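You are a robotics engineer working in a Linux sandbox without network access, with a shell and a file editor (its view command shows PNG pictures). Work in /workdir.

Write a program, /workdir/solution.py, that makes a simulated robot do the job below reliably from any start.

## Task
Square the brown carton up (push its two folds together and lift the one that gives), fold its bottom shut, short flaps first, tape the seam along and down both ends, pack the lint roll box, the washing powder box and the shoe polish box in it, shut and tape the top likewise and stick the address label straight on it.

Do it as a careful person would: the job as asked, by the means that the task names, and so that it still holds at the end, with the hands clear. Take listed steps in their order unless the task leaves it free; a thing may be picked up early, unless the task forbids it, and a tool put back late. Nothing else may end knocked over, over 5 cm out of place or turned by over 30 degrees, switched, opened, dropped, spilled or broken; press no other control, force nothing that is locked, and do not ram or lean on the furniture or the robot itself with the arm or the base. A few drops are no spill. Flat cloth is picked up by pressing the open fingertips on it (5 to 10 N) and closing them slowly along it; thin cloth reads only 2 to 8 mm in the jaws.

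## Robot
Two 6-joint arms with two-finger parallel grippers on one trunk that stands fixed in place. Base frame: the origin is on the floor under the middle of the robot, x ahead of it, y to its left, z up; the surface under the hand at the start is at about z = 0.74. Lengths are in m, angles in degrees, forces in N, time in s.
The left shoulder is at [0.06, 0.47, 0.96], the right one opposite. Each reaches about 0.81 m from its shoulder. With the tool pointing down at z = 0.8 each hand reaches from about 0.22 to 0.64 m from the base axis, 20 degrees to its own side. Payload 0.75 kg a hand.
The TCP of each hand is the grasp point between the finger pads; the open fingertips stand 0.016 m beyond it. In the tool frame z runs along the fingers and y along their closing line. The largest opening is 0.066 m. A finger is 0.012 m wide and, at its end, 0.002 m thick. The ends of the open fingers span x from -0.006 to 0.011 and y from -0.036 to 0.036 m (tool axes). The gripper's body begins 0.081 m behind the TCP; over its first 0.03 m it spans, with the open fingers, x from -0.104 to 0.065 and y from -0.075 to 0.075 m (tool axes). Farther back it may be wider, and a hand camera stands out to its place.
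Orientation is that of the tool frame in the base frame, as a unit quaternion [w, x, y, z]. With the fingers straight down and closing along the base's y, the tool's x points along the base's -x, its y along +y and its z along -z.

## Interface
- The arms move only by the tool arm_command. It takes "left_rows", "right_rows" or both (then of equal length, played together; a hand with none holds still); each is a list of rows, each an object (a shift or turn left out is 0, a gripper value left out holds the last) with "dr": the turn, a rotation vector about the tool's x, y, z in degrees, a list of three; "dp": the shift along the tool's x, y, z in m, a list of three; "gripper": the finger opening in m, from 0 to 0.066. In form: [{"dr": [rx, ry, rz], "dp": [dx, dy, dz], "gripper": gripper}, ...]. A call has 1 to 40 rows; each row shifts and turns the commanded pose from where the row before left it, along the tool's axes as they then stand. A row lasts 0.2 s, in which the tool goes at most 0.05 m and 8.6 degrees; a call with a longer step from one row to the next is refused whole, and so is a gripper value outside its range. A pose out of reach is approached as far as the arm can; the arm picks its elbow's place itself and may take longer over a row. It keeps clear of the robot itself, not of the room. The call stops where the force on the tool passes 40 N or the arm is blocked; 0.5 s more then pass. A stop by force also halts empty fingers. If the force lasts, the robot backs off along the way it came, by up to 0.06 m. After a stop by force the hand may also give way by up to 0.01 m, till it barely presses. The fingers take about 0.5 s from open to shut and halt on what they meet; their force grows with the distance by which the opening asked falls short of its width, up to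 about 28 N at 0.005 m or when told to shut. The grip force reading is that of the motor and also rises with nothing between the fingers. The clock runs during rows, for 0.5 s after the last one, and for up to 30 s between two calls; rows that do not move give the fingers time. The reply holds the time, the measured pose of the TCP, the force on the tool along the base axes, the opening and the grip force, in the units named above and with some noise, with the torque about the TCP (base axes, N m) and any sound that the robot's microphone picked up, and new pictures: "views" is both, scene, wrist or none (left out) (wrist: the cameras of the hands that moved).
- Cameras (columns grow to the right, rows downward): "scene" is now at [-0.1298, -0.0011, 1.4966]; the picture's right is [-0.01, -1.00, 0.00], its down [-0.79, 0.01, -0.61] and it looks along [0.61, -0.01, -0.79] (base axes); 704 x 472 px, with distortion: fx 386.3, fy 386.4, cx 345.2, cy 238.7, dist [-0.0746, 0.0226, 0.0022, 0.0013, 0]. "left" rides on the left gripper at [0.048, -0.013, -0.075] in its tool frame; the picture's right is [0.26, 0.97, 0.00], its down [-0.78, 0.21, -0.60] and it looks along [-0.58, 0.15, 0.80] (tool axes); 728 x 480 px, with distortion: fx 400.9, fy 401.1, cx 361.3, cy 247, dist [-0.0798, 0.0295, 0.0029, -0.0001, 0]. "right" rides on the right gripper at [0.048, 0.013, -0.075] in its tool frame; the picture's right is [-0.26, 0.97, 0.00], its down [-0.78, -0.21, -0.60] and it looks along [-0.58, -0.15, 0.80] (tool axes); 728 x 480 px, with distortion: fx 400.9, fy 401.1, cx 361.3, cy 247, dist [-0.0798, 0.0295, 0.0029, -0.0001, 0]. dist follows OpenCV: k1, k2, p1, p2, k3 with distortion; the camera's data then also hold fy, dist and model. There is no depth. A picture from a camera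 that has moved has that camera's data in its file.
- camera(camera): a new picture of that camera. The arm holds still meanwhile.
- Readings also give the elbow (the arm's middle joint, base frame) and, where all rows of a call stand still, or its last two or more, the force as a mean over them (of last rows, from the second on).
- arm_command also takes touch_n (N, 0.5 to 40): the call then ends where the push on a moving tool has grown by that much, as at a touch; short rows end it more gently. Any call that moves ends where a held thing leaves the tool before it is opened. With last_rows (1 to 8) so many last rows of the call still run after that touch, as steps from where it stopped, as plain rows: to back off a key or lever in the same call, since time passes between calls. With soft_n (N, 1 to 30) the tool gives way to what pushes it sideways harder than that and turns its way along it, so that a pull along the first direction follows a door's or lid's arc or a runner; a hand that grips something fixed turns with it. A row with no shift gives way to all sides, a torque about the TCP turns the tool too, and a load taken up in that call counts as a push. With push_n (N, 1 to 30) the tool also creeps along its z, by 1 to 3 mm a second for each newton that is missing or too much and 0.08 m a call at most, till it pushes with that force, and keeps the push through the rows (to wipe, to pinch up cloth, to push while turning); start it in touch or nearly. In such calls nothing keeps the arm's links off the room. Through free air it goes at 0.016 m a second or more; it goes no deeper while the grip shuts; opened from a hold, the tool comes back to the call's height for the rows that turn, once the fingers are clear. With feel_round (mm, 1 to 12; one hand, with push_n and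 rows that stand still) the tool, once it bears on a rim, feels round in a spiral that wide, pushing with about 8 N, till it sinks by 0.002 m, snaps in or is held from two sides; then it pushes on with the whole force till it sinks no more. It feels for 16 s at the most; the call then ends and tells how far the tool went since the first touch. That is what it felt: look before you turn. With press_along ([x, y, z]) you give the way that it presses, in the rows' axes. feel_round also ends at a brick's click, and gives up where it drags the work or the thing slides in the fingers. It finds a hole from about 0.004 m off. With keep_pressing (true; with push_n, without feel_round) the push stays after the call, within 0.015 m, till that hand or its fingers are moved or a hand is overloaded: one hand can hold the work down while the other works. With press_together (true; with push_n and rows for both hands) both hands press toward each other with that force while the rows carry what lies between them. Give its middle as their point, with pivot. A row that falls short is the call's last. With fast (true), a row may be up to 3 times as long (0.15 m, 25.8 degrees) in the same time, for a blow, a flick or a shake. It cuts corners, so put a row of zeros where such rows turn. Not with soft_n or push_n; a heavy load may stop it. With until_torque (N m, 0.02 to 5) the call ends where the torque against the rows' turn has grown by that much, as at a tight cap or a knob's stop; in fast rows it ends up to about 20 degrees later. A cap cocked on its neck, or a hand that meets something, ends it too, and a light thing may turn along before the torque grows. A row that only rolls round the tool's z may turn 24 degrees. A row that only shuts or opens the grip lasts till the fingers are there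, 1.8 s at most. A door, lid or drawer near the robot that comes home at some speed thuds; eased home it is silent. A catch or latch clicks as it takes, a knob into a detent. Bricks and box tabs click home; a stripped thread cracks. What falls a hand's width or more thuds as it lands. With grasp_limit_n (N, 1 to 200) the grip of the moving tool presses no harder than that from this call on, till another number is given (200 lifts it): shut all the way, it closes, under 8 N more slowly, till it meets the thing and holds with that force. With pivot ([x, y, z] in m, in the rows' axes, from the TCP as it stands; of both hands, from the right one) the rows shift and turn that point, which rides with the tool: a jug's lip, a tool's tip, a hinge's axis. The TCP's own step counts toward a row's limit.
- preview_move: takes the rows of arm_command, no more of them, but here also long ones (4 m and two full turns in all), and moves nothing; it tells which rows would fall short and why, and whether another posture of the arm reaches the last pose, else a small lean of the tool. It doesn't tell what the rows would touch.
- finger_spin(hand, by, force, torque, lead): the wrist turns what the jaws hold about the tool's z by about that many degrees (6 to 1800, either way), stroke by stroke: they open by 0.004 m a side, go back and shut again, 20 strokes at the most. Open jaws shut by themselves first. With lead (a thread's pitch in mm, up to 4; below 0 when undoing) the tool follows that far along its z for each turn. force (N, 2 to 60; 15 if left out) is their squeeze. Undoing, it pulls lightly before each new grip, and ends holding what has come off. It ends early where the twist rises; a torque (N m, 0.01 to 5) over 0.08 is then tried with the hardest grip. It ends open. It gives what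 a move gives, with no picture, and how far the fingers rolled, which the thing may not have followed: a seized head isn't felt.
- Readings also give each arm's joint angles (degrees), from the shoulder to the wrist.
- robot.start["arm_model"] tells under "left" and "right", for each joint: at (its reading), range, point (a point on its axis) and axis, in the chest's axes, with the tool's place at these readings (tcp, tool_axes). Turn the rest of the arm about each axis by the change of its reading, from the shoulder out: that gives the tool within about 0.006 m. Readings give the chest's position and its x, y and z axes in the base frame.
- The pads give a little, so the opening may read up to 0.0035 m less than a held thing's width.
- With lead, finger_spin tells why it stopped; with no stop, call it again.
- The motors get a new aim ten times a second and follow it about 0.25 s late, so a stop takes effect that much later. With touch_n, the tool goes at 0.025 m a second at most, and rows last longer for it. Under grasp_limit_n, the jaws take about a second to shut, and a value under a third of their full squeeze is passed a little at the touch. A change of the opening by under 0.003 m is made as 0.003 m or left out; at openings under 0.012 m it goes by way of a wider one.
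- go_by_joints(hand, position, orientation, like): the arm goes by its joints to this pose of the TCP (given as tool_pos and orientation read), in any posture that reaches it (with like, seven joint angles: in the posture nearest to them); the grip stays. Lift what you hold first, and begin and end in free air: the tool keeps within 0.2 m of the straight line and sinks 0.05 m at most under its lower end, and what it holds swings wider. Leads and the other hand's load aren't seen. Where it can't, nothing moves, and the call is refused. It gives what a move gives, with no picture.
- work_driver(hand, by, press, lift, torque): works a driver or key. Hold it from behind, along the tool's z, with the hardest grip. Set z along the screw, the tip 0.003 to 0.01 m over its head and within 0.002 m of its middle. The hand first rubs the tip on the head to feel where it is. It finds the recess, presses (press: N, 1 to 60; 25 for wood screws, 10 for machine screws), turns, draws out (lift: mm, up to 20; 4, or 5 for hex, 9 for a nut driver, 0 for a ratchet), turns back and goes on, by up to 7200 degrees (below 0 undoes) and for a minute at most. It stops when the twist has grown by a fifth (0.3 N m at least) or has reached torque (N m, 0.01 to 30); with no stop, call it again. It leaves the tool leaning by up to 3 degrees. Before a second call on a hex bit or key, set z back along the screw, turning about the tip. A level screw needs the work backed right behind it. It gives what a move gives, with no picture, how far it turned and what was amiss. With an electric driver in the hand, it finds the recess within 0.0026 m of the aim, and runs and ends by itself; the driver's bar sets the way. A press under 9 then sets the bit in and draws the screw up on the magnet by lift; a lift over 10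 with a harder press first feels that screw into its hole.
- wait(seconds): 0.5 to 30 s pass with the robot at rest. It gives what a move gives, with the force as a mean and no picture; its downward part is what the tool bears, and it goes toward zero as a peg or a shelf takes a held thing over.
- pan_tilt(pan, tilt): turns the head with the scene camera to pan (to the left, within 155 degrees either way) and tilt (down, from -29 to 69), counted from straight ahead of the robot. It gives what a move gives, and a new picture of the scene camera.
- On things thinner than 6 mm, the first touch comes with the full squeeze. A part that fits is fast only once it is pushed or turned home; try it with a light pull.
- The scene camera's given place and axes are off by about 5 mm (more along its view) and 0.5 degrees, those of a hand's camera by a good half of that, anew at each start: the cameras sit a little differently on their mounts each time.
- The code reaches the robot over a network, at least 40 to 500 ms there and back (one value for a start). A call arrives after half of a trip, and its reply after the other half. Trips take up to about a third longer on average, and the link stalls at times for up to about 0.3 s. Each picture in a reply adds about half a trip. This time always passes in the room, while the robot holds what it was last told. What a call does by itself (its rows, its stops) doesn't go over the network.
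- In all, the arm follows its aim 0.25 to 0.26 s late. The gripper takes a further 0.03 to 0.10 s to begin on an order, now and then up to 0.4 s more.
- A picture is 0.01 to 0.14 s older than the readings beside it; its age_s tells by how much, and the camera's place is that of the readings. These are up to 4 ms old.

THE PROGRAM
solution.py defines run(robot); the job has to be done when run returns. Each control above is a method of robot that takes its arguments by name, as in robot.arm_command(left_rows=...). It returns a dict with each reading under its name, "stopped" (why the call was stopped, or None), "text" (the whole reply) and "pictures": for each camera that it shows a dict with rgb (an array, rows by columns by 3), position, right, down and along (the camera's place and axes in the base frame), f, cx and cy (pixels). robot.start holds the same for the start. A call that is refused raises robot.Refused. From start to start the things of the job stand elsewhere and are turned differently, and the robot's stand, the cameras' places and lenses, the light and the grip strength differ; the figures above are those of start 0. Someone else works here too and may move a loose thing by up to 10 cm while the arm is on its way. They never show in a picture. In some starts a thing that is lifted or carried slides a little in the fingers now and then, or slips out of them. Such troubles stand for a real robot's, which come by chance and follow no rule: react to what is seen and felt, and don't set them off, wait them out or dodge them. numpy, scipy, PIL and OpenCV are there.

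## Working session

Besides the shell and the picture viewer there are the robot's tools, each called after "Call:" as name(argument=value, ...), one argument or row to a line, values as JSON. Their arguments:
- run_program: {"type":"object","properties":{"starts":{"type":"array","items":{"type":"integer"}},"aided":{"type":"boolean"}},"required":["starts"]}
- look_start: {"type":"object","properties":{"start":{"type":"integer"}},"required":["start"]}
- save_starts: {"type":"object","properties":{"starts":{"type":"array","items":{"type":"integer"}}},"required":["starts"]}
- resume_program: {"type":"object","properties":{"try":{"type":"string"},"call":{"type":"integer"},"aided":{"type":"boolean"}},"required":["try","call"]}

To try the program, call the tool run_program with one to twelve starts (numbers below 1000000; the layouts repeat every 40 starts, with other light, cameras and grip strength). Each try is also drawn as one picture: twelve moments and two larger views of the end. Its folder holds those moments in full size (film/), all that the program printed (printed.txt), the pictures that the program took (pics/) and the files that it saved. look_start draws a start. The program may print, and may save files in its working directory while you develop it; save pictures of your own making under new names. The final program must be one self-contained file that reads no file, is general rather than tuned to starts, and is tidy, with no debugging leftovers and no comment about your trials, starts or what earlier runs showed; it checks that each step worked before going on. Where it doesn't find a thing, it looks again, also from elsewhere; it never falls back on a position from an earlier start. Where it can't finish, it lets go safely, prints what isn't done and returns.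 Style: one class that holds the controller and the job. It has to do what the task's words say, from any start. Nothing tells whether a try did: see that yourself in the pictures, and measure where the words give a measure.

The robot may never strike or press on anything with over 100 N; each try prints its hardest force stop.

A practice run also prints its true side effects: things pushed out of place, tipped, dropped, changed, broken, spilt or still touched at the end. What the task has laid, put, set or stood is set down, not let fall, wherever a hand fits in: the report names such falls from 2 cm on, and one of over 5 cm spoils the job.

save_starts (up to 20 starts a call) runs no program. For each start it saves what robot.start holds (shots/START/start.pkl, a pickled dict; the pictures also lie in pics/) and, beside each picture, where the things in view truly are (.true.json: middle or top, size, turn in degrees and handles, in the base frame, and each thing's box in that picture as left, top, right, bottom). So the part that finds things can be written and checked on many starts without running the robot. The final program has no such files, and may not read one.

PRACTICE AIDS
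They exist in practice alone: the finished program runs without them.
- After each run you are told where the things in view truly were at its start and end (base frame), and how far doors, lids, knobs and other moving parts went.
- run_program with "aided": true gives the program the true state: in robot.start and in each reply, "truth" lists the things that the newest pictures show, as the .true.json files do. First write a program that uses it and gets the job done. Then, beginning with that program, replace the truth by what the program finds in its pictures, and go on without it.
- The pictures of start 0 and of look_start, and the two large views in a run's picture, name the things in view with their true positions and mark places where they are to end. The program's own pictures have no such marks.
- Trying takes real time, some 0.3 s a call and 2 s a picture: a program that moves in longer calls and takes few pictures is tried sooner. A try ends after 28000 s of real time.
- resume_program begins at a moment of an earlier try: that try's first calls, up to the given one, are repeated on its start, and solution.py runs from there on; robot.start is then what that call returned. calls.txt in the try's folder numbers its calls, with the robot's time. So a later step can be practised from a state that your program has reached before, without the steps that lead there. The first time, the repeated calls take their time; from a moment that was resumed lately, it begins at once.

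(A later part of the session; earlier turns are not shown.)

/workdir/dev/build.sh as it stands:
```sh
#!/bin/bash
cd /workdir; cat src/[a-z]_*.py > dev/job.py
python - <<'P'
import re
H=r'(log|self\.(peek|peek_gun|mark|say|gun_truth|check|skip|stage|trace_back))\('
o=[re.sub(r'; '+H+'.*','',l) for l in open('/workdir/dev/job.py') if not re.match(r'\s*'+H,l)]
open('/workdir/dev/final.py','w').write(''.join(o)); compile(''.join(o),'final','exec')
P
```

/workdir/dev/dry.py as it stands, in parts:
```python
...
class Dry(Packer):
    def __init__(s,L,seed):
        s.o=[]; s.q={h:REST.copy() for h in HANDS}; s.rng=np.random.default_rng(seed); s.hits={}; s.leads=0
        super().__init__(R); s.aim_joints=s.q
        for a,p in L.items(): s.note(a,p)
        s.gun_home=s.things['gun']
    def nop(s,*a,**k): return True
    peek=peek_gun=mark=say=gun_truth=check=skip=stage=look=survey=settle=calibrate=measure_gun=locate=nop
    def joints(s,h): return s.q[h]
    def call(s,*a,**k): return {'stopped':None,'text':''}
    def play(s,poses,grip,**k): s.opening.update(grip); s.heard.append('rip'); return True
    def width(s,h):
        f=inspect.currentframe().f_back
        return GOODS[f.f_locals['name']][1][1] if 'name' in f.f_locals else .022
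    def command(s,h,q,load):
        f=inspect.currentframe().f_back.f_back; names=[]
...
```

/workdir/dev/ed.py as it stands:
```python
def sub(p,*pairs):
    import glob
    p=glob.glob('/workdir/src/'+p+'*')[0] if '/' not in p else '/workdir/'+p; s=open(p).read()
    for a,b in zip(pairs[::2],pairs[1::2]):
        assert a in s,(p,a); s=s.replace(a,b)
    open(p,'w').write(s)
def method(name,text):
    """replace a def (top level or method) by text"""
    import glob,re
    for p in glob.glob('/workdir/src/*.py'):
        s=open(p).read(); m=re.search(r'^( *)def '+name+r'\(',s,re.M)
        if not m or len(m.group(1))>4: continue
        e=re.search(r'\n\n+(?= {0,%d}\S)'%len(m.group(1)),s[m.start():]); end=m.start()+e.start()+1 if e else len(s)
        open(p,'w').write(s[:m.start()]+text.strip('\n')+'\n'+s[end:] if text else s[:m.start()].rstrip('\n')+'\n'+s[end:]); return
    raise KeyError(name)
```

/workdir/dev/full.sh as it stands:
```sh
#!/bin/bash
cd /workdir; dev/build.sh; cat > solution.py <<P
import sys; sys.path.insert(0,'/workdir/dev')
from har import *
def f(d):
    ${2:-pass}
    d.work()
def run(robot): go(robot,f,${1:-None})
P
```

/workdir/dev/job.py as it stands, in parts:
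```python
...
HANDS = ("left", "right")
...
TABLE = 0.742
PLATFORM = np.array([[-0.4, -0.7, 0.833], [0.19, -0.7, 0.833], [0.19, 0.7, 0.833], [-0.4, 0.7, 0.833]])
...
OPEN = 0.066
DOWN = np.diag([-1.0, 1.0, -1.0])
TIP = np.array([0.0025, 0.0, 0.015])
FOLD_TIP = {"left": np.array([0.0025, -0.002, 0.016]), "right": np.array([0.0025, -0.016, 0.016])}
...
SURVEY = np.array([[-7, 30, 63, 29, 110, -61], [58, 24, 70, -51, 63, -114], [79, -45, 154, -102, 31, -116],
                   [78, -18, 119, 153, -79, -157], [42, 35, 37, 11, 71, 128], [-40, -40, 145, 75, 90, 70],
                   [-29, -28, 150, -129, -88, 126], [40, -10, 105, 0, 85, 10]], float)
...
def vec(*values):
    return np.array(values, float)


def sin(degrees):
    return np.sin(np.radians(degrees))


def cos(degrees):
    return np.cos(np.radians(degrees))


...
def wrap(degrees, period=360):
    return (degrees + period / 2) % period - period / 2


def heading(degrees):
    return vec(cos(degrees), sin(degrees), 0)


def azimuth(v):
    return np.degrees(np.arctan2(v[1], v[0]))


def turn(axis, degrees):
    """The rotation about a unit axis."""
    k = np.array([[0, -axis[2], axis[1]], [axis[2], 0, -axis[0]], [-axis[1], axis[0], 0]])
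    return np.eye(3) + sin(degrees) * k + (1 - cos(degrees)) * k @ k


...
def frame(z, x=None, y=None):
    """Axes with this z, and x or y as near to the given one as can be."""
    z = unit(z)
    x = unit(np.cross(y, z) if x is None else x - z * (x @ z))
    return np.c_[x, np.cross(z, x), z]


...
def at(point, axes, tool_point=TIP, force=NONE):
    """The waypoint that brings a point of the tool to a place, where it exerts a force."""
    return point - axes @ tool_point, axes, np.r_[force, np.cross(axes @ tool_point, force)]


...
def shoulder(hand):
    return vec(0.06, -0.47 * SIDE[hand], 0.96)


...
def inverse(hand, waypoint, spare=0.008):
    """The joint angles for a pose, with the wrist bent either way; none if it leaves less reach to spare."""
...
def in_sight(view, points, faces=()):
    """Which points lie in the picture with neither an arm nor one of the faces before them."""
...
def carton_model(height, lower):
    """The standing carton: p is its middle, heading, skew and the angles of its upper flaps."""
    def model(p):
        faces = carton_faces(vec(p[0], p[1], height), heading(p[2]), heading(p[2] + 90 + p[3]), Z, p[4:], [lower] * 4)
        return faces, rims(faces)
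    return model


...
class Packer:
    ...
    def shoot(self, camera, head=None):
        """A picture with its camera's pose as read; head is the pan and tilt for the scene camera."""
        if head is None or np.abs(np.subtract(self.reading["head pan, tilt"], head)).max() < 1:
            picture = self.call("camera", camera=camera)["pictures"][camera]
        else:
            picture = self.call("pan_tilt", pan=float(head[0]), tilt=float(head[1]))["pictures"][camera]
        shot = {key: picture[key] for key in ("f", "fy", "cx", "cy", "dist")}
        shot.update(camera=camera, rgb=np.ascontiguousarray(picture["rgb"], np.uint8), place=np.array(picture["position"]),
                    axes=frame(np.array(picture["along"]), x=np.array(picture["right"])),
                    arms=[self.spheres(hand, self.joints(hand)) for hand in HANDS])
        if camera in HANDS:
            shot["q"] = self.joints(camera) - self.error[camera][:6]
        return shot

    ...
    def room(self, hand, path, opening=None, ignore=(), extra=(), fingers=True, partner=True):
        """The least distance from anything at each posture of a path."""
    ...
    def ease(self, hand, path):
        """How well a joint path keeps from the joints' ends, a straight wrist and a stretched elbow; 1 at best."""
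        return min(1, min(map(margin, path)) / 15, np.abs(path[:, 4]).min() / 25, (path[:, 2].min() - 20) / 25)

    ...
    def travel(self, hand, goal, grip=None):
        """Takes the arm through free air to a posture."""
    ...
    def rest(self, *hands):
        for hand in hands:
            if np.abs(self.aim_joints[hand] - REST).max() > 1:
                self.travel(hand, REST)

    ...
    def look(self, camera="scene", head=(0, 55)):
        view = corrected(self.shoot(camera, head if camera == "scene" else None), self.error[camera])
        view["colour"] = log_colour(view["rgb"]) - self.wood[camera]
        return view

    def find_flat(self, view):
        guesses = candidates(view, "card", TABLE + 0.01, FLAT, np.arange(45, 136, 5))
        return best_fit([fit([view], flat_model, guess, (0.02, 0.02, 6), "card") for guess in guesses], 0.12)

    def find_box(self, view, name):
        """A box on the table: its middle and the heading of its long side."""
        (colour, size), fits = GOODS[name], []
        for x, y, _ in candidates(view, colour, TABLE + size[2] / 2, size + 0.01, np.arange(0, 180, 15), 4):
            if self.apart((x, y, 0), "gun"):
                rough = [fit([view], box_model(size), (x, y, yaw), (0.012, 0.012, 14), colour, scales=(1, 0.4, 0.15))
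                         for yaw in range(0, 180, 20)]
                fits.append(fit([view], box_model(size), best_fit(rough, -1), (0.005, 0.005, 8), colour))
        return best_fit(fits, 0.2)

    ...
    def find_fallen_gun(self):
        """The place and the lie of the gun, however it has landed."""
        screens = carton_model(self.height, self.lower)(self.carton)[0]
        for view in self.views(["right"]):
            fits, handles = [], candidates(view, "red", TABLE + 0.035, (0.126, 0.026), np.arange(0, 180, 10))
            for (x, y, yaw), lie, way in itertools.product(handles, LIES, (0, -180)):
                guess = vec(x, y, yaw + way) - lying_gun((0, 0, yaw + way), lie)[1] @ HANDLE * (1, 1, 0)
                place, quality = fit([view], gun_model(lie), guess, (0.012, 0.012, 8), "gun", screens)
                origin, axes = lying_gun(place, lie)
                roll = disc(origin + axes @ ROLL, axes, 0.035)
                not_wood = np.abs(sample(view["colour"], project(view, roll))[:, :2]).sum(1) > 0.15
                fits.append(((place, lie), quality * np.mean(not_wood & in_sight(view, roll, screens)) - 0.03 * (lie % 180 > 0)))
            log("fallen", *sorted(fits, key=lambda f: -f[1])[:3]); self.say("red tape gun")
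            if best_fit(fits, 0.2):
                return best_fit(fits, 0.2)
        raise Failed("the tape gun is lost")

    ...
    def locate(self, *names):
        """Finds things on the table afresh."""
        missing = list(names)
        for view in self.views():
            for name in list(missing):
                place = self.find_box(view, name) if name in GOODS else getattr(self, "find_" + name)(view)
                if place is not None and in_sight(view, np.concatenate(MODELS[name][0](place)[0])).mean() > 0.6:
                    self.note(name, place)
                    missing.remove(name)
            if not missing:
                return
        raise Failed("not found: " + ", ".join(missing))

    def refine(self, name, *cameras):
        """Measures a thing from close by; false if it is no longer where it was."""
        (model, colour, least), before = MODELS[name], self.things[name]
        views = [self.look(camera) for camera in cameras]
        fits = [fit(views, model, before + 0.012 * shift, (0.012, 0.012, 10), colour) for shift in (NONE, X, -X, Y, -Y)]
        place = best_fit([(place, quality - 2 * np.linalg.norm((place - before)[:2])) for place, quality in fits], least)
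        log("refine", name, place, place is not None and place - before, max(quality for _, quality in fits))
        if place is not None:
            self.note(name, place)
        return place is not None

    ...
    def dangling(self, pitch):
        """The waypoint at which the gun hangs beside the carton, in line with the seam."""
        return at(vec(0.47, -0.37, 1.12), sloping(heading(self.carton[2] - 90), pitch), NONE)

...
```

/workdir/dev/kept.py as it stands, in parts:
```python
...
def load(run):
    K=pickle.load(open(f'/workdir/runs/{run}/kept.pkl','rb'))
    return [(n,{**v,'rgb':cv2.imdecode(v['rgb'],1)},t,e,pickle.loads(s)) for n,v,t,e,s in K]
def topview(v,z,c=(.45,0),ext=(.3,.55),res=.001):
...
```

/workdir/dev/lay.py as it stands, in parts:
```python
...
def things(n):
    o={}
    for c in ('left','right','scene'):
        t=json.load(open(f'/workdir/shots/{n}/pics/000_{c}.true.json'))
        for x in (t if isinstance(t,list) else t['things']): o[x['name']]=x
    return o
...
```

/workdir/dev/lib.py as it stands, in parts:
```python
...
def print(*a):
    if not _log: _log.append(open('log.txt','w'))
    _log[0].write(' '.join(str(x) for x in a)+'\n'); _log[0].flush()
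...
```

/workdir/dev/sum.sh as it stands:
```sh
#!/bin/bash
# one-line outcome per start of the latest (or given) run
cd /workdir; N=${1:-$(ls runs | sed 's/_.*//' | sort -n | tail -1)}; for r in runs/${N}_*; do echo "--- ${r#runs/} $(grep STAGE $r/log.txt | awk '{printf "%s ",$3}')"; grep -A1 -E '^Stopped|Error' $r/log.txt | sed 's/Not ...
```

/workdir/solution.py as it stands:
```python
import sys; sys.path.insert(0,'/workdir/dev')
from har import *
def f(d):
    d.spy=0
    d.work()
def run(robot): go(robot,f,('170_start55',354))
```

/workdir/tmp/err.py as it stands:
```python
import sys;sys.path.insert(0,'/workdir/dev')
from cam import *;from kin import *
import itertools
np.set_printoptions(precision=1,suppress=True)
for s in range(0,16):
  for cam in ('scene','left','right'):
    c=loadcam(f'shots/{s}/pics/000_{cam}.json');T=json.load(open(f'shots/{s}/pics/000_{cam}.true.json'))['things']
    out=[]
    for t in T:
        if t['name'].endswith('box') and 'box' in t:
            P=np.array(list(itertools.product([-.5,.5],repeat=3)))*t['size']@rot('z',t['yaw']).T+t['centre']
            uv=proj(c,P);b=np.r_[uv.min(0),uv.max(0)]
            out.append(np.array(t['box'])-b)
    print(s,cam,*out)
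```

```bash
cd /workdir && dev/sum.sh; grep -E "^refine|^slid|^carried|mark" runs/172*/log.txt | cut -c1-130 | head -24
```

```text
--- 172_start55 550 807 899 961 1014 
tape [1. 1. 1. 1.]
refine lint roll box None False 0.18025219471392523
refine lint roll box None False 0.12330652093355593
refine lint roll box None False 0.1053555424592053
slid lint roll box [ 0.475 -0.046 42.386] [ 0.545 -0.046 42.386]
refine lint roll box None False 0.12268050246893873
refine lint roll box None False 0.12660375449080685
refine lint roll box None False 0.16657323149594194
slid lint roll box [  0.557  -0.041 140.509] [  0.519  -0.031 140.509]
refine lint roll box None False 0.1592356404839561
slid lint roll box [ 0.501 -0.046 45.194] [ 0.571 -0.046 45.194]
== mark 497 fetched t=1026
== mark 507 across t=1049
== mark 550 STAGE6 t=1136
== mark 569 splayed t=1179
refine lint roll box None False 0.10539615845920935
== mark 584 pack t=1207
refine lint roll box None False 0.10546585792249602
slid lint roll box [ 0.561 -0.057 43.448] [ 0.6   -0.046 43.448]
== mark 615 pack t=1272
refine lint roll box [ 0.593 -0.051 45.344] [-0.005 -0.007 -0.528] 0.44508203919681405
carried lint roll box [ 0.425 -0.2   25.544]
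refine lint roll box [ 0.432 -0.199 24.93 ] [ 0.007  0.001 -0.614] 0.49127592085412025
== mark 639 pack t=1318
refine lint roll box [ 0.433 -0.198 25.031] [0.001 0.001 0.101] 0.49790811646411487
```

```bash
cd /workdir/dev; cat > f1.py <<'E'
from off import *
K=load('172_start55'); last=None
for i,(n,s,t,e,(c,th,w)) in enumerate(K):
    if n>640: break
    b=t['lint roll box']; r=f"{b['centre'][:2]} {wrap(b['yaw']+90,180)} tilt {b.get('tilt')} believed {th['lint roll box']}"
    print(i,n,s['camera'],r if r!=last else '',end='\n' if r!=last else '| '); last=r
E
python f1.py; cat ../src/b_see.py
```

```text
0 362 scene [0.492, -0.024] 44.0 tilt 0 believed [ 0.5724 -0.0187 42.6425]
1 366 scene | 2 367 scene | 3 368 scene | 4 369 scene | 5 372 left | 6 375 left | 7 380 scene [0.492, -0.024] 44.0 tilt 0 believed [ 0.4909 -0.0317 43.0282]
8 383 scene | 9 384 scene | 10 385 scene | 11 386 scene | 12 389 left | 13 392 left | 14 397 scene [0.492, -0.024] 44.0 tilt 0 believed [ 0.4748 -0.046  42.3861]
15 400 scene | 16 401 scene | 17 402 scene | 18 403 scene | 19 406 left | 20 409 left | 21 422 scene [0.516, -0.035] 45.0 tilt 0 believed [ 0.5448 -0.046  42.3861]
22 423 scene | 23 424 scene | 24 428 left [0.516, -0.035] 45.0 tilt 0 believed [  0.5566  -0.0414 141.2741]
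25 429 left | 26 432 scene | 27 433 scene | 28 434 scene | 29 438 scene [0.516, -0.035] 45.0 tilt 0 believed [  0.5572  -0.041  140.5093]
30 441 scene | 31 442 scene | 32 443 scene | 33 457 scene [0.502, -0.039] 46.0 tilt 0 believed [  0.5186  -0.0306 140.5093]
34 458 scene | 35 459 scene | 36 460 scene | 37 463 left | 38 466 left | 39 471 scene [0.502, -0.039] 46.0 tilt 0 believed [ 0.5013 -0.046  45.1943]
40 474 scene | 41 475 scene | 42 476 scene | 43 477 scene | 44 480 left | 45 483 left | 46 497 scene [0.562, -0.05] 44.0 tilt 0 believed [ 0.5713 -0.046  45.1943]
47 504 scene [0.562, -0.05] 44.0 tilt 0 believed [  0.599   -0.0598 134.9695]
48 516 scene | 49 529 scene | 50 536 scene | 51 550 scene | 52 557 scene | 53 569 scene | 54 572 scene | 55 575 scene | 56 576 scene | 57 577 scene | 58 578 scene | 59 581 left | 60 584 left | 61 589 scene [0.562, -0.05] 44.0 tilt 0 believed [ 0.5609 -0.0568 43.448 ]
62 592 scene | 63 593 scene | 64 594 scene | 65 595 scene | 66 598 left | 67 601 left | 68 615 scene [0.601, -0.036] 46.0 tilt 0 believed [ 0.5995 -0.0465 43.448 ]
69 619 right [0.601, -0.036] 46.0 tilt 0 believed [ 0.5976 -0.0433 45.8719]
70 636 right [0.442, -0.191] 26.0 tilt 0 believed [ 0.425  -0.2    25.5439]


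def log_colour(rgb):
    """Log ratios of red to green and green to blue, and the log brightness."""
    level = np.log(cv2.GaussianBlur(rgb.astype(np.float32), (0, 0), 0.6) + 6)
    return np.stack([level[..., 0] - level[..., 1], level[..., 1] - level[..., 2], level.mean(-1)], -1)


def sample(image, pixels):
    if len(pixels) == 0:
        return np.zeros(pixels.shape[:-1] + image.shape[2:])
    flat = np.asarray(pixels, np.float32).reshape(len(pixels), -1, 2)
    values = cv2.remap(image, flat[..., 0], flat[..., 1], cv2.INTER_LINEAR, borderMode=cv2.BORDER_REPLICATE)
    return values.reshape(pixels.shape[:-1] + image.shape[2:])


def in_sight(view, points, faces=()):
    """Which points lie in the picture with neither an arm nor one of the faces before them."""
    pixels, rays = project(view, points), points - view["place"]
    seen = (pixels > 3).all(1) & (pixels < np.array(view["rgb"].shape[1::-1]) - 4).all(1)
    length = np.linalg.norm(rays, axis=1)
    rays = rays / length[:, None]
    spheres = np.concatenate(view["arms"])
    spheres = spheres[np.linalg.norm(spheres[:, :3] - view["place"], axis=1) > spheres[:, 3] + 0.012]
    centres = spheres[:, :3] - view["place"]
    along = rays @ centres.T
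    seen &= ~(((centres**2).sum(1) - along**2 < spheres[:, 3]**2) & (along > 0) & (along < length[:, None])).any(1)
    for face in [PLATFORM, *faces]:
        normal = np.cross(face[1] - face[0], face[2] - face[1])
        reach = ((face[0] - view["place"]) @ normal) / (rays @ normal + 1e-15)
        hits = view["place"] + rays * reach[:, None]
        inward = np.cross(normal, np.roll(face, -1, 0) - face)
        seen &= ~((hits @ inward.T > (inward * face).sum(1)).all(1) & (reach > 0) & (reach < length - 0.004))
    return seen


def wood_colour(views):
    """The table's colour in one camera's pictures, against which all other colours are judged."""
    points = np.random.default_rng(0).random((3000, 3)) * (0.45, 0.9, 0) + (0.24, -0.5, TABLE)
    colours = np.concatenate([sample(log_colour(v["rgb"]), project(v, points))[in_sight(v, points)] for v in views])
    return np.median(colours[colours[:, 2] > np.percentile(colours[:, 2], 55)], 0)


def likeness(view, colour):
    """How much each pixel has a colour, from 0 to 1."""
    a, b, light = np.moveaxis(view["colour"], -1, 0)
    ramps = {"card": lambda: ((a + 0.045 * light - 0.022) / 0.035, (0.3 - a + b) / 0.1),
             "green": lambda: ((-a - 0.14) / 0.12, (b + 0.2) / 0.1),
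             "blue": lambda: ((-a - b - 0.5) / 0.15, (-b - 0.25) / 0.1),
             "red": lambda: ((a - 0.2) / 0.15, (a - b - 0.25) / 0.15),
             "gun": lambda: ((a - 0.17) / 0.1, (a + b - 0.3) / 0.15),
             "white": lambda: ((-a - b - 0.12) / 0.1, (light + 0.6) / 0.25, (a + 0.3) / 0.1, (b + 0.42) / 0.1),
             "dark": lambda: ((-light - 0.5) / 0.25, (-a - b - 0.15) / 0.12)}[colour]()
    return np.clip(np.min(ramps, 0), 0, 1).astype(np.float32)


def outline(view, faces):
    mask = np.zeros(view["rgb"].shape[:2], np.uint8)
    for face in faces:
        ring = np.linspace(face, np.roll(face, -1, 0), 3, endpoint=False, axis=1).reshape(-1, 3)
        cv2.fillPoly(mask, [np.round(project(view, ring) * 16).astype(np.int32)], 1, shift=4)
    return mask.astype(np.float32)


def coverage(view, faces, colour):
    """The share of a thing's outside that shows its colour, as far as that is in sight."""
    faces = np.array(faces)
    centres, normals = faces.mean(1), np.cross(faces[:, 1] - faces[:, 0], faces[:, 2] - faces[:, 1])
    facing = ((centres - centres.mean(0)) * normals).sum(1) * ((view["place"] - centres) * normals).sum(1) > 0
    points = np.concatenate([(k * faces + (1 - k) * centres[:, None])[facing].reshape(-1, 3) for k in (0.3, 0.8)])
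    seen = in_sight(view, points)
    shades = {"colour": sample(view["colour"], project(view, points))}
    return likeness(shades, colour)[seen].sum() / max(seen.sum(), 0.4 * len(seen), 1)


def rims(faces):
    return np.concatenate([np.stack([face, np.roll(face, -1, 0)], 1) for face in faces])


def fit(views, model, guess, spread, colour, screens=(), scales=(1, 0.5, 0.2, 0.08)):
    """The parameters at which a model's edges lie best on those in the pictures, and how well they do (0 to 1).

    The model gives the faces and the edges of the thing; screens are faces that may hide it."""
    guess, spread, random = np.array(guess, float), np.array(spread, float), np.random.default_rng(0)
    best, maps, quality = guess, [likeness(view, colour) for view in views], 0.0
    counts = np.ceil(np.linalg.norm(np.diff(model(guess)[1], axis=1)[:, 0], axis=1) / 0.008).astype(int)
    edge = np.repeat(np.arange(len(counts)), counts)
    share = np.concatenate([(np.arange(n) + 0.5) / n for n in counts])[:, None]

    def points(edges):
        return edges[edge, 0] * (1 - share) + edges[edge, 1] * share

    for scale in scales:
        faces, edges = model(best)
        here, moved = points(edges), [points(model(best + 0.01 * s)[1]) for s in np.diag(spread)]
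        profiles, slopes, offsets = [], [], np.arange(-40, 40.1, 0.5)
        for view, like in zip(views, maps):
            pixels = project(view, here)
            tangent = project(view, here + 0.01 * (edges[edge, 1] - edges[edge, 0])) - pixels
            tangent /= np.linalg.norm(tangent, axis=1, keepdims=True) + 1e-9
            seen = in_sight(view, here, list(faces) + list(screens))
            if not seen.any():
                continue
            pixels, tangent = pixels[seen], tangent[seen]
            normal = tangent[:, ::-1] * (1, -1)
            line = pixels[:, None] + offsets[:, None] * normal[:, None]
            shade = sum(sample(view["colour"], line + k * tangent[:, None]) for k in (-1.2, 0, 1.2)) * vec(0.6, 0.6, 0.33)
            jump = np.linalg.norm(np.roll(shade, -2, 1) - np.roll(shade, 2, 1), axis=2)
            mask, has = outline(view, faces), sample(like, line)
            side = sample(mask, pixels + 3 * normal) - sample(mask, pixels - 3 * normal)
            border = sum(np.roll(has, -k, 1) - np.roll(has, k, 1) for k in (1, 2, 4, 6)) / 4
            profiles.append(0.6 * jump / (jump + 0.15) + 0.6 * side[:, None] * border)
            slopes.append(np.stack([((project(view, m[seen]) - pixels) * normal).sum(1) * 100 for m in moved], 1))
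        if not profiles:
            return best, 0.0
        profiles, slopes = np.concatenate(profiles).astype(np.float32), np.concatenate(slopes)
        profiles -= np.median(profiles[:, 50:-50], axis=1, keepdims=True)
        profiles[:, :8] = profiles[:, -8:] = 0
        blur = np.clip(0.25 * scale * np.median(np.linalg.norm(slopes, axis=1)), 0.4, 4)
        smooth = cv2.GaussianBlur(profiles, (0, 1), 2 * blur)

        def scores(changes):
            where = np.clip(80 + 2 * changes @ slopes.T, 0, 159.9)
            low, rows = where.astype(int), np.arange(len(slopes))
            value = smooth[rows, low] + (smooth[rows, low + 1] - smooth[rows, low]) * (where - low)
            return value.mean(1) - 0.001 * (((best - guess) / spread + changes)**2).sum(1)

        change = np.zeros(len(guess))
        for reach in (1, 0.5):
            tries = np.r_[[change], change + random.uniform(-1, 1, (700, len(guess))) * scale * reach]
            change = tries[scores(tries).argmax()]
        for reach, axis in itertools.product((1, 0.3, 0.1), np.eye(len(guess))):
            tries = change + np.linspace(-1, 1, 21)[:, None] * axis * scale * reach
            change = tries[scores(tries).argmax()]
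        best, quality = best + change * spread, scores(change[None])[0] * min(1, len(slopes) / (0.25 * len(edge)))
    return best, quality


def from_above(view, colour, z):
    """A grid over the table at height z, 4 mm fine, and how much it has a colour: -0.5 to 0.5, or 0 where hidden."""
    grid = np.stack(np.meshgrid(np.arange(0.08, 0.8, 0.004), np.arange(-0.68, 0.48, 0.004), [z], indexing="ij"), -1)[:, :, 0]
    seen = in_sight(view, grid.reshape(-1, 3)).reshape(grid.shape[:2])
    return grid, (sample(cv2.blur(likeness(view, colour), (2, 2)), project(view, grid)) - 0.5) * seen


def candidates(view, colour, z, size, yaws, count=2, rim=0.02):
    """The places and headings at which a rectangle of a colour stands out best from what lies round it."""
    grid, like = from_above(view, colour, z)
    reach = int((np.hypot(*size[:2]) / 2 + rim) / 0.004) + 2
    cells = np.moveaxis(np.mgrid[-reach:reach + 1, -reach:reach + 1], 0, -1) * 0.004
    scores = []
    for yaw in yaws:
        out = (np.abs(cells @ turn(Z, yaw)[:2, :2]) - np.array(size[:2]) / 2).max(-1)
        inside, ring = out < 0, (out > 0.002) & (out < rim)
        scores.append(cv2.filter2D(like, -1, inside / inside.sum() - 0.7 * ring / ring.sum(), borderType=cv2.BORDER_CONSTANT))
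    scores, found = np.array(scores), []
    while len(found) < count and scores.max() > 0.3:
        k, i, j = np.unravel_index(scores.argmax(), scores.shape)
        found.append(vec(*grid[i, j, :2], yaws[k]))
        scores[:, np.linalg.norm(grid - grid[i, j], axis=-1) < 0.7 * size[1]] = 0
    return found


def fit_card(view, model, guesses, spread, search=False):
    """Fits a model of the carton; a search goes on round the guesses where they fit badly."""
    def tried(start):
        place, quality = fit([view], model, start, spread, "card")
        mask = outline(view, model(place)[0])
        ring = cv2.dilate(mask, np.ones((21, 21))) - cv2.dilate(mask, np.ones((5, 5)))
        left_over = (likeness(view, "card") * ring).sum() / max(ring.sum(), 1)
        return place, quality * coverage(view, model(place)[0], "card") * min(1, 1.08 - left_over)

    fits = [tried(guess) for guess in guesses]
    if search and best_fit(fits, 0.22) is None:
        shifts = itertools.product(np.linspace(-0.12, 0.12, 9), np.linspace(-0.12, 0.12, 9), range(-45, 46, 15))
        starts = [np.r_[guess[:3] + shift, guess[3:]] for shift in shifts for guess in guesses]
        fits += map(tried, sorted(starts, key=lambda start: -coverage(view, model(start)[0], "card"))[:25 * len(guesses)])
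    return max(fits, key=lambda found: found[1])


def best_fit(fits, least):
    place, quality = max(fits, key=lambda found: found[1], default=(None, 0))
    return place if quality > least else None


def quad(centre, u, v):
    return np.array([centre - u - v, centre + u - v, centre + u + v, centre - u + v])


def cuboid(centre, axes, half):
    h = axes.T * np.array(half)[:, None]
    return [quad(centre + s * h[k], h[k - 1], h[k - 2]) for k in range(3) for s in (-1, 1)]


def disc(centre, axes, radius, count=16):
    return centre + radius * np.array([heading(a) for a in np.arange(count) * 360 / count]) @ axes.T
```

```bash
cd /workdir; cat src/k_label.py
```

```text
    # The label

    def at_label(self, middle, yaw, hold, lift=0.0, back=0.0, pitch=None):
        """The waypoint that pinches the free end of a label; hold is the hand's skew, pitch and spin."""
        way = heading(yaw + hold[0])
        return at(middle - 0.04 * heading(yaw) + lift * Z - back * way, sloping(way, pitch or hold[1]) @ turn(Z, hold[2]))

    def peeling(self, hold):
        place = self.things["label"]
        return [self.at_label(vec(*place[:2], TABLE + LABEL_HEIGHT), place[2], hold, *stage)
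                for stage in ((0.05, 0.03), (0.006, 0.03), (0, 0), (0.05, -0.005), (0.12, 0))]

    def label_place(self):
        """Where the label belongs: along the seam, toward its left."""
        middle, _, right = self.rim()
        return middle - 0.026 * right, self.carton[2] + 180

    def laying(self, hold, slip=NONE):
        """Waypoints that set the label's drooping end on the carton and unroll the rest from there."""
        middle, yaw = self.label_place()
        middle = middle - turn(Z, yaw) @ vec(0.04 + slip[0], slip[1], 0) + 0.04 * heading(yaw - slip[2])
        return [self.at_label(middle, yaw - slip[2], hold, *stage) for stage in (
            (0.11, -0.013, 12), (0.07, -0.013, 12), (0.043, -0.013, 12), (0.03, -0.007, 18), (0.018, -0.002, 24), (0.008, 0, 26))]

    def take_label(self):
        """Peels the label off its feeder by the free end, and tells how the hand holds it."""
        for _ in range(3):
            self.locate("label")
            holds = [(skew, pitch, spin) for skew in (0, -20, 20, -40, 40) for pitch in (18, 28, 38) for spin in (90, -90)]
            hold = next((hold for hold in holds if self.workable("left", self.peeling(hold), 0.008, ignore=["label"], opening=0.035)
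                         and self.workable("left", self.laying(hold), ignore=["carton"])), None)
            if hold is None:
                raise Failed("the label is out of reach")
            self.approach("left", self.peeling(hold), 0.035)
            if self.refine("label", "left", "scene"):
                path = self.peeling(hold)
                self.go("left", path[1])
                self.settle("left")
                self.pinch("left", path[2:3])
                self.go("left", *path[3:], step=0.006)
                self.held["left"] = rod(0.05 * Z, 0.085 * Z, 0.05, 2)
                return hold
        raise Failed("the label doesn't stay in its place")

    def label_slip(self, hold):
        """How far the held label lies along and across from where it was pinched, and how it is turned."""
        tip, yaw = self.point("left"), azimuth(self.pose("left")[1][:, 2]) - hold[0]
        self.held["left"] = np.zeros((0, 4))
        views, slip = [self.look()], (0, 0, 0, 16)
        for spread in ((0.008, 0.012, 12, 3), (0.004, 0.004, 4, 3)):
            slip, quality = fit(views, hanging_label(tip, yaw), slip, spread, "white")
        log("label slip", slip, quality); self.say("address label")
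        if quality < 0.15:
            raise Failed("the label is not in the fingers")
        return slip[:3]

    def dabbing(self, middle, yaw, stations):
        """Waypoints that press the right fingertips on the label at stations along it; wiping would drag the carton."""
        spots = [at(middle + s * heading(yaw), sloping(heading(yaw + 170), 60), vec(0.011, 0, 0.016), -6 * Z) for s in stations]
        return [shifted(spots[0], 0.05 * Z)] + [waypoint for spot in spots for waypoint in (
            shifted(spot, 0.01 * Z), shifted(spot, NONE), spot, spot, shifted(spot, 0.012 * Z))]

    def label_on_carton(self):
        """The middle and heading of the label on the carton."""
        middle, yaw = self.label_place()
        view, model = self.look(), lambda p: label_model(p, middle[2] - TABLE)
        place = best_fit([fit([view], model, (*middle[:2], yaw + twist), (0.02, 0.02, 10), "white") for twist in (0, -12, 12)], 0.3)
        log("label", place, middle, yaw); self.say("address label")
        if place is None:
            raise Failed("the label is not on the carton")
        return vec(*place[:2], middle[2]), place[2]

    def stick_label(self):
        hold = self.take_label()
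        self.go("left", self.get_ready(lambda: {"left": self.laying(hold)}, None)["left"][1])
        self.settle("left"); self.mark("over")
        path = self.laying(hold, self.label_slip(hold))
        self.go("left", path[1])
        self.settle("left")
        self.go("left", *path[2:], step=0.005, hold=1)
        path = self.dabbing(*self.label_place(), [0.025])
        self.approach("right", path, 0.035)
        self.go("right", *path[1:-1], step=0.008)
        self.set_grip("left", 0.012)
        self.shift("left", -0.06 * self.aim["left"][1][:, 2] * (1, 1, 0.3), step=0.005)
        self.go("right", path[-1], path[0])
        self.find_carton()
        for opening in (0.056, 0.018):
            path = self.dabbing(*self.label_on_carton(), np.linspace(0.052, -0.052, 10))
            self.approach("right", path, opening)
            self.settle("right")
            self.go("right", *path[1:], path[0], step=0.01)
            self.find_carton()
        middle, yaw = self.label_on_carton()
        if abs(wrap(yaw - self.carton[2], 180)) > 5 or np.any(np.abs((middle - self.rim()[0]) @ turn(Z, yaw))[:2] + LABEL / 2 > (LONG, SHORT)):
            raise Failed("the label sits askew")
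```

```bash
cd /workdir && python - <<'E'
import sys; sys.path.insert(0,'dev')
from ed import *
sub('b_','''with neither an arm nor one of the faces before them''','''with no arm, no screen and none of the faces before them''',
'for face in [PLATFORM, *faces]:','for face in [*view["screens"], *faces]:',
'colour, screens=(), scales','colour, scales',
'''    """The parameters at which a model's edges lie best on those in the pictures, and how well they do (0 to 1).

    The model gives the faces and the edges of the thing; screens are faces that may hide it."""''',
'''    """The parameters at which a model (faces and edges) lies best on the edges in the pictures, and how well it does (0 to 1)."""''',
'in_sight(view, here, list(faces) + list(screens))','in_sight(view, here, faces)')
sub('d_','''x=np.array(picture["right"])),
''','''x=np.array(picture["right"])), screens=[PLATFORM],
''')
sub('a_','TIP = np.array([0.0025, 0.0, 0.015])','TIP, CAMERA = np.array([0.0025, 0.0, 0.015]), np.array([0.048, 0.0, -0.075])')
sub('e_','''        screens = carton_model(self.height, self.lower)(self.carton)[0]
        for view in self.views(["right"]):
''','''        for view in map(self.screened, self.views([self.gun_home, self.dangling(90)[0]], ["right"])):
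''','"gun", screens)','"gun")','in_sight(view, roll, screens)','in_sight(view, roll)',
'''        for view in self.views():
            for name in list(missing):''','''        for view in map(self.screened, self.views([self.things[name] for name in names if name in self.things])):
            for name in list(missing):''',
'views = [self.look(camera) for camera in cameras]','views = [self.screened(self.look(camera)) for camera in cameras]',
'''    def find_flat(self''','''    def screened(self, view):
        """The view with the standing carton noted as hiding what lies behind it."""
        return view if self.carton is None else {**view, "screens": view["screens"] + carton_model(self.height, self.lower)(self.carton)[0]}

    def find_flat(self''')
method('views','''
    def overlooking(self, hand, spot):
        """Postures in which the hand's camera looks down on a spot of the table, the steepest first."""
        for slant, roll in itertools.product((0, 15, 30), range(0, 360, 45)):
            sight = heading(azimuth(spot - shoulder(hand))) * sin(slant) - Z * cos(slant)
            pose = at(vec(*spot[:2], TABLE) - 0.33 * sight, frame(sight, x=heading(roll)) @ turn(Y, 36), CAMERA)
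            yield from (q for q in inverse(hand, pose) if self.ease(hand, q[None]) > 0.6)

    def views(self, spots=(), hands=HANDS):
        """Pictures of the table from ever more places, also from over the spots; only the given hands move for them."""
        yield self.look()
        self.rest(*hands)
        for head in ((0, 55), (20, 48), (-25, 48)):
            yield self.look(head=head)
        stations = [(hand, self.overlooking(hand, spot)) for spot in spots for hand in reversed(hands)]
        for hand, postures in stations + [(hand, [q]) for hand in hands for q in SURVEY[[7, 4, 1]]]:
            q = next((q for q in postures if self.room(hand, [q], OPEN)[0] > 0.03), None)
            if q is not None and len(self.held[hand]) == 0:
                self.travel(hand, q, OPEN)
                view = self.look(hand)
                self.rest(hand)
                yield view
''')
sub('dev/kept.py',"{**v,'rgb':cv2.imdecode(v['rgb'],1)}","{**v,'screens':[PLATFORM],'rgb':cv2.imdecode(v['rgb'],1)}")
sub('dev/dry.py',"peek=peek_gun=","screened=peek=peek_gun=")
E
dev/full.sh "('170_start55',354)" "d.spy=0; d.until=6"
```

```text
(no output)
```

Call:
resume_program(
  try="170_start55",
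  call=354,
  aided=true,
)

```text
start 55: the program ran to its end; ended at 1159 s after 179 calls; force stops 0; side effects: none; picture: runs/173_start55/film.png
truly, at the start (base frame, m): brown carton middle [0.355, -0.095, 0.742], turned -90.0 degrees; lint roll box middle [0.576, -0.011, 0.763], turned -45.0 degrees; brown carton inside top [0.31, -0.095, 0.818], turned -90.0 degrees; washing powder box middle [0.545, -0.139, 0.76], turned -5.0 degrees; shoe polish box middle [0.574, -0.276, 0.758], turned -167.0 degrees; address label middle [0.5, 0.12, 0.815], turned -90.0 degrees; brown carton back top flap middle [0.444, -0.245, 0.751], turned to 0.0 degrees (shut 90.0, open 0.0); brown carton back wall middle [0.355, -0.245, 0.751], turned to 178.0 degrees (shut 90.0, open 0.0); brown carton left wall middle [0.355, -0.06, 0.748], turned to 2.0 degrees (shut 90.0, open 0.0); label feeder middle [0.526, 0.12, 0.777], turned -90.0 degrees; brown carton left bottom flap middle [0.27, -0.06, 0.748], turned to 0.0 degrees (shut 90.0, open 0.0); brown carton back bottom flap middle [0.266, -0.245, 0.751], turned to 0.0 degrees (shut 90.0, open 0.0); brown carton left top flap middle [0.44, -0.06, 0.748], turned to 0.0 degrees (shut 90.0, open 0.0); brown carton front bottom flap middle [0.266, -0.095, 0.742], turned to 0.0 degrees (shut 90.0, open 0.0); brown carton front top flap middle [0.444, -0.095, 0.742], turned to 0.0 degrees (shut 90.0, open 0.0); red tape gun middle [0.394, -0.503, 0.769], turned 5.0 degrees
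truly, at the end (base frame, m): brown carton middle [0.415, 0.003, 0.792], turned -90.0 degrees; lint roll box middle [0.542, -0.08, 0.763], turned -48.0 degrees; washing powder box middle [0.614, -0.126, 0.76], turned -68.0 degrees; shoe polish box middle [0.585, -0.269, 0.758], turned 140.0 degrees; address label middle [0.5, 0.12, 0.815], turned -90.0 degrees; red tape gun middle [0.387, -0.507, 0.769], turned 5.0 degrees; twin castor middle [0.505, 0.458, 0.784], turned -90.0 degrees; twin castor middle [0.505, 0.382, 0.784], turned -90.0 degrees; twin castor middle [0.585, 0.458, 0.784], turned -90.0 degrees; castor block middle [0.545, 0.43, 0.753], turned -90.0 degrees; twin castor middle [0.585, 0.382, 0.784], turned -90.0 degrees
truly, parts that move: brown carton back top flap turns from 90 (shut) to 0 (open) degrees: 0 at the start, 0 to 2 on the way, 1.4 at the end; brown carton back wall turns from 90 (shut) to 0 (open) degrees: 178 at the start, 91.1 to 178 on the way, 91.1 at the end; brown carton left wall turns from 90 (shut) to 0 (open) degrees: 2 at the start, 2 to 88.9 on the way, 88.9 at the end; brown carton left bottom flap turns from 90 (shut) to 0 (open) degrees: 0 at the start, 0 to 90 on the way, 89.9 at the end; brown carton back bottom flap turns from 90 (shut) to 0 (open) degrees: 0 at the start, 0 to 90.3 on the way, 90.2 at the end; brown carton left top flap turns from 90 (shut) to 0 (open) degrees: 0 at the start, -14.4 to 0 on the way, -0.9 at the end; brown carton front bottom flap turns from 90 (shut) to 0 (open) degrees: 0 at the start, 0 to 90.3 on the way, 90.2 at the end; brown carton front top flap turns from 90 (shut) to 0 (open) degrees: 0 at the start, -0.1 to 0 on the way, -0.1 at the end
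```

```bash
cd /workdir && dev/sum.sh; grep -E "^refine|^slid|^carried|mark" runs/173*/log.txt | cut -c1-130 | head -24; cd dev; sed -i 's/172_/173_/' f1.py; python f1.py
```

```text
--- 173_start55 533 
refine lint roll box None False 0.17711434070806062
refine lint roll box None False 0.10407743422542978
slid lint roll box [ 0.491 -0.032 43.042] [ 0.526 -0.052 43.042]
refine lint roll box None False 0.13097129163549254
slid lint roll box [ 0.525 -0.054 41.667] [ 0.545 -0.019 41.667]
refine lint roll box [ 0.518 -0.047 41.415] [-0.007 -0.003  0.418] 0.3021501082383568
slid lint roll box [ 0.525 -0.045 40.997] [ 0.545 -0.08  40.997]
== mark 479 fetched t=1046
== mark 490 across t=1071
== mark 533 STAGE6 t=1158
0 362 scene [0.492, -0.024] 44.0 tilt 0 believed [ 0.5724 -0.0187 42.6425]
1 366 scene | 2 367 scene | 3 368 scene | 4 369 scene | 5 373 right | 6 378 scene [0.492, -0.024] 44.0 tilt 0 believed [ 0.4912 -0.0319 43.0425]
7 381 scene | 8 382 scene | 9 383 scene | 10 384 scene | 11 388 right | 12 405 scene [0.526, -0.047] 43.0 tilt 0 believed [ 0.5258 -0.0519 43.0425]
13 406 scene | 14 407 scene | 15 408 scene | 16 412 right | 17 418 scene [0.526, -0.047] 43.0 tilt 0 believed [ 0.5247 -0.0535 41.6667]
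18 421 scene | 19 422 scene | 20 423 scene | 21 424 scene | 22 428 right | 23 446 scene [0.526, -0.038] 42.0 tilt 0 believed [ 0.5447 -0.0189 41.6667]
24 447 scene | 25 448 scene | 26 449 scene | 27 452 right | 28 457 scene [0.526, -0.038] 42.0 tilt 0 believed [ 0.5251 -0.0449 40.997 ]
29 469 scene [0.542, -0.08] 42.0 tilt 0 believed [ 0.5451 -0.0796 40.997 ]
30 470 scene | 31 471 scene | 32 472 scene | 33 476 right | 34 487 scene [0.542, -0.08] 42.0 tilt 0 believed [ 0.5397 -0.0876 41.1653]
35 499 scene | 36 512 scene | 37 519 scene | 38 533 scene | 
```

```bash
cd /workdir && dev/full.sh None "d.spy=0"
```

```text
(no output)
```

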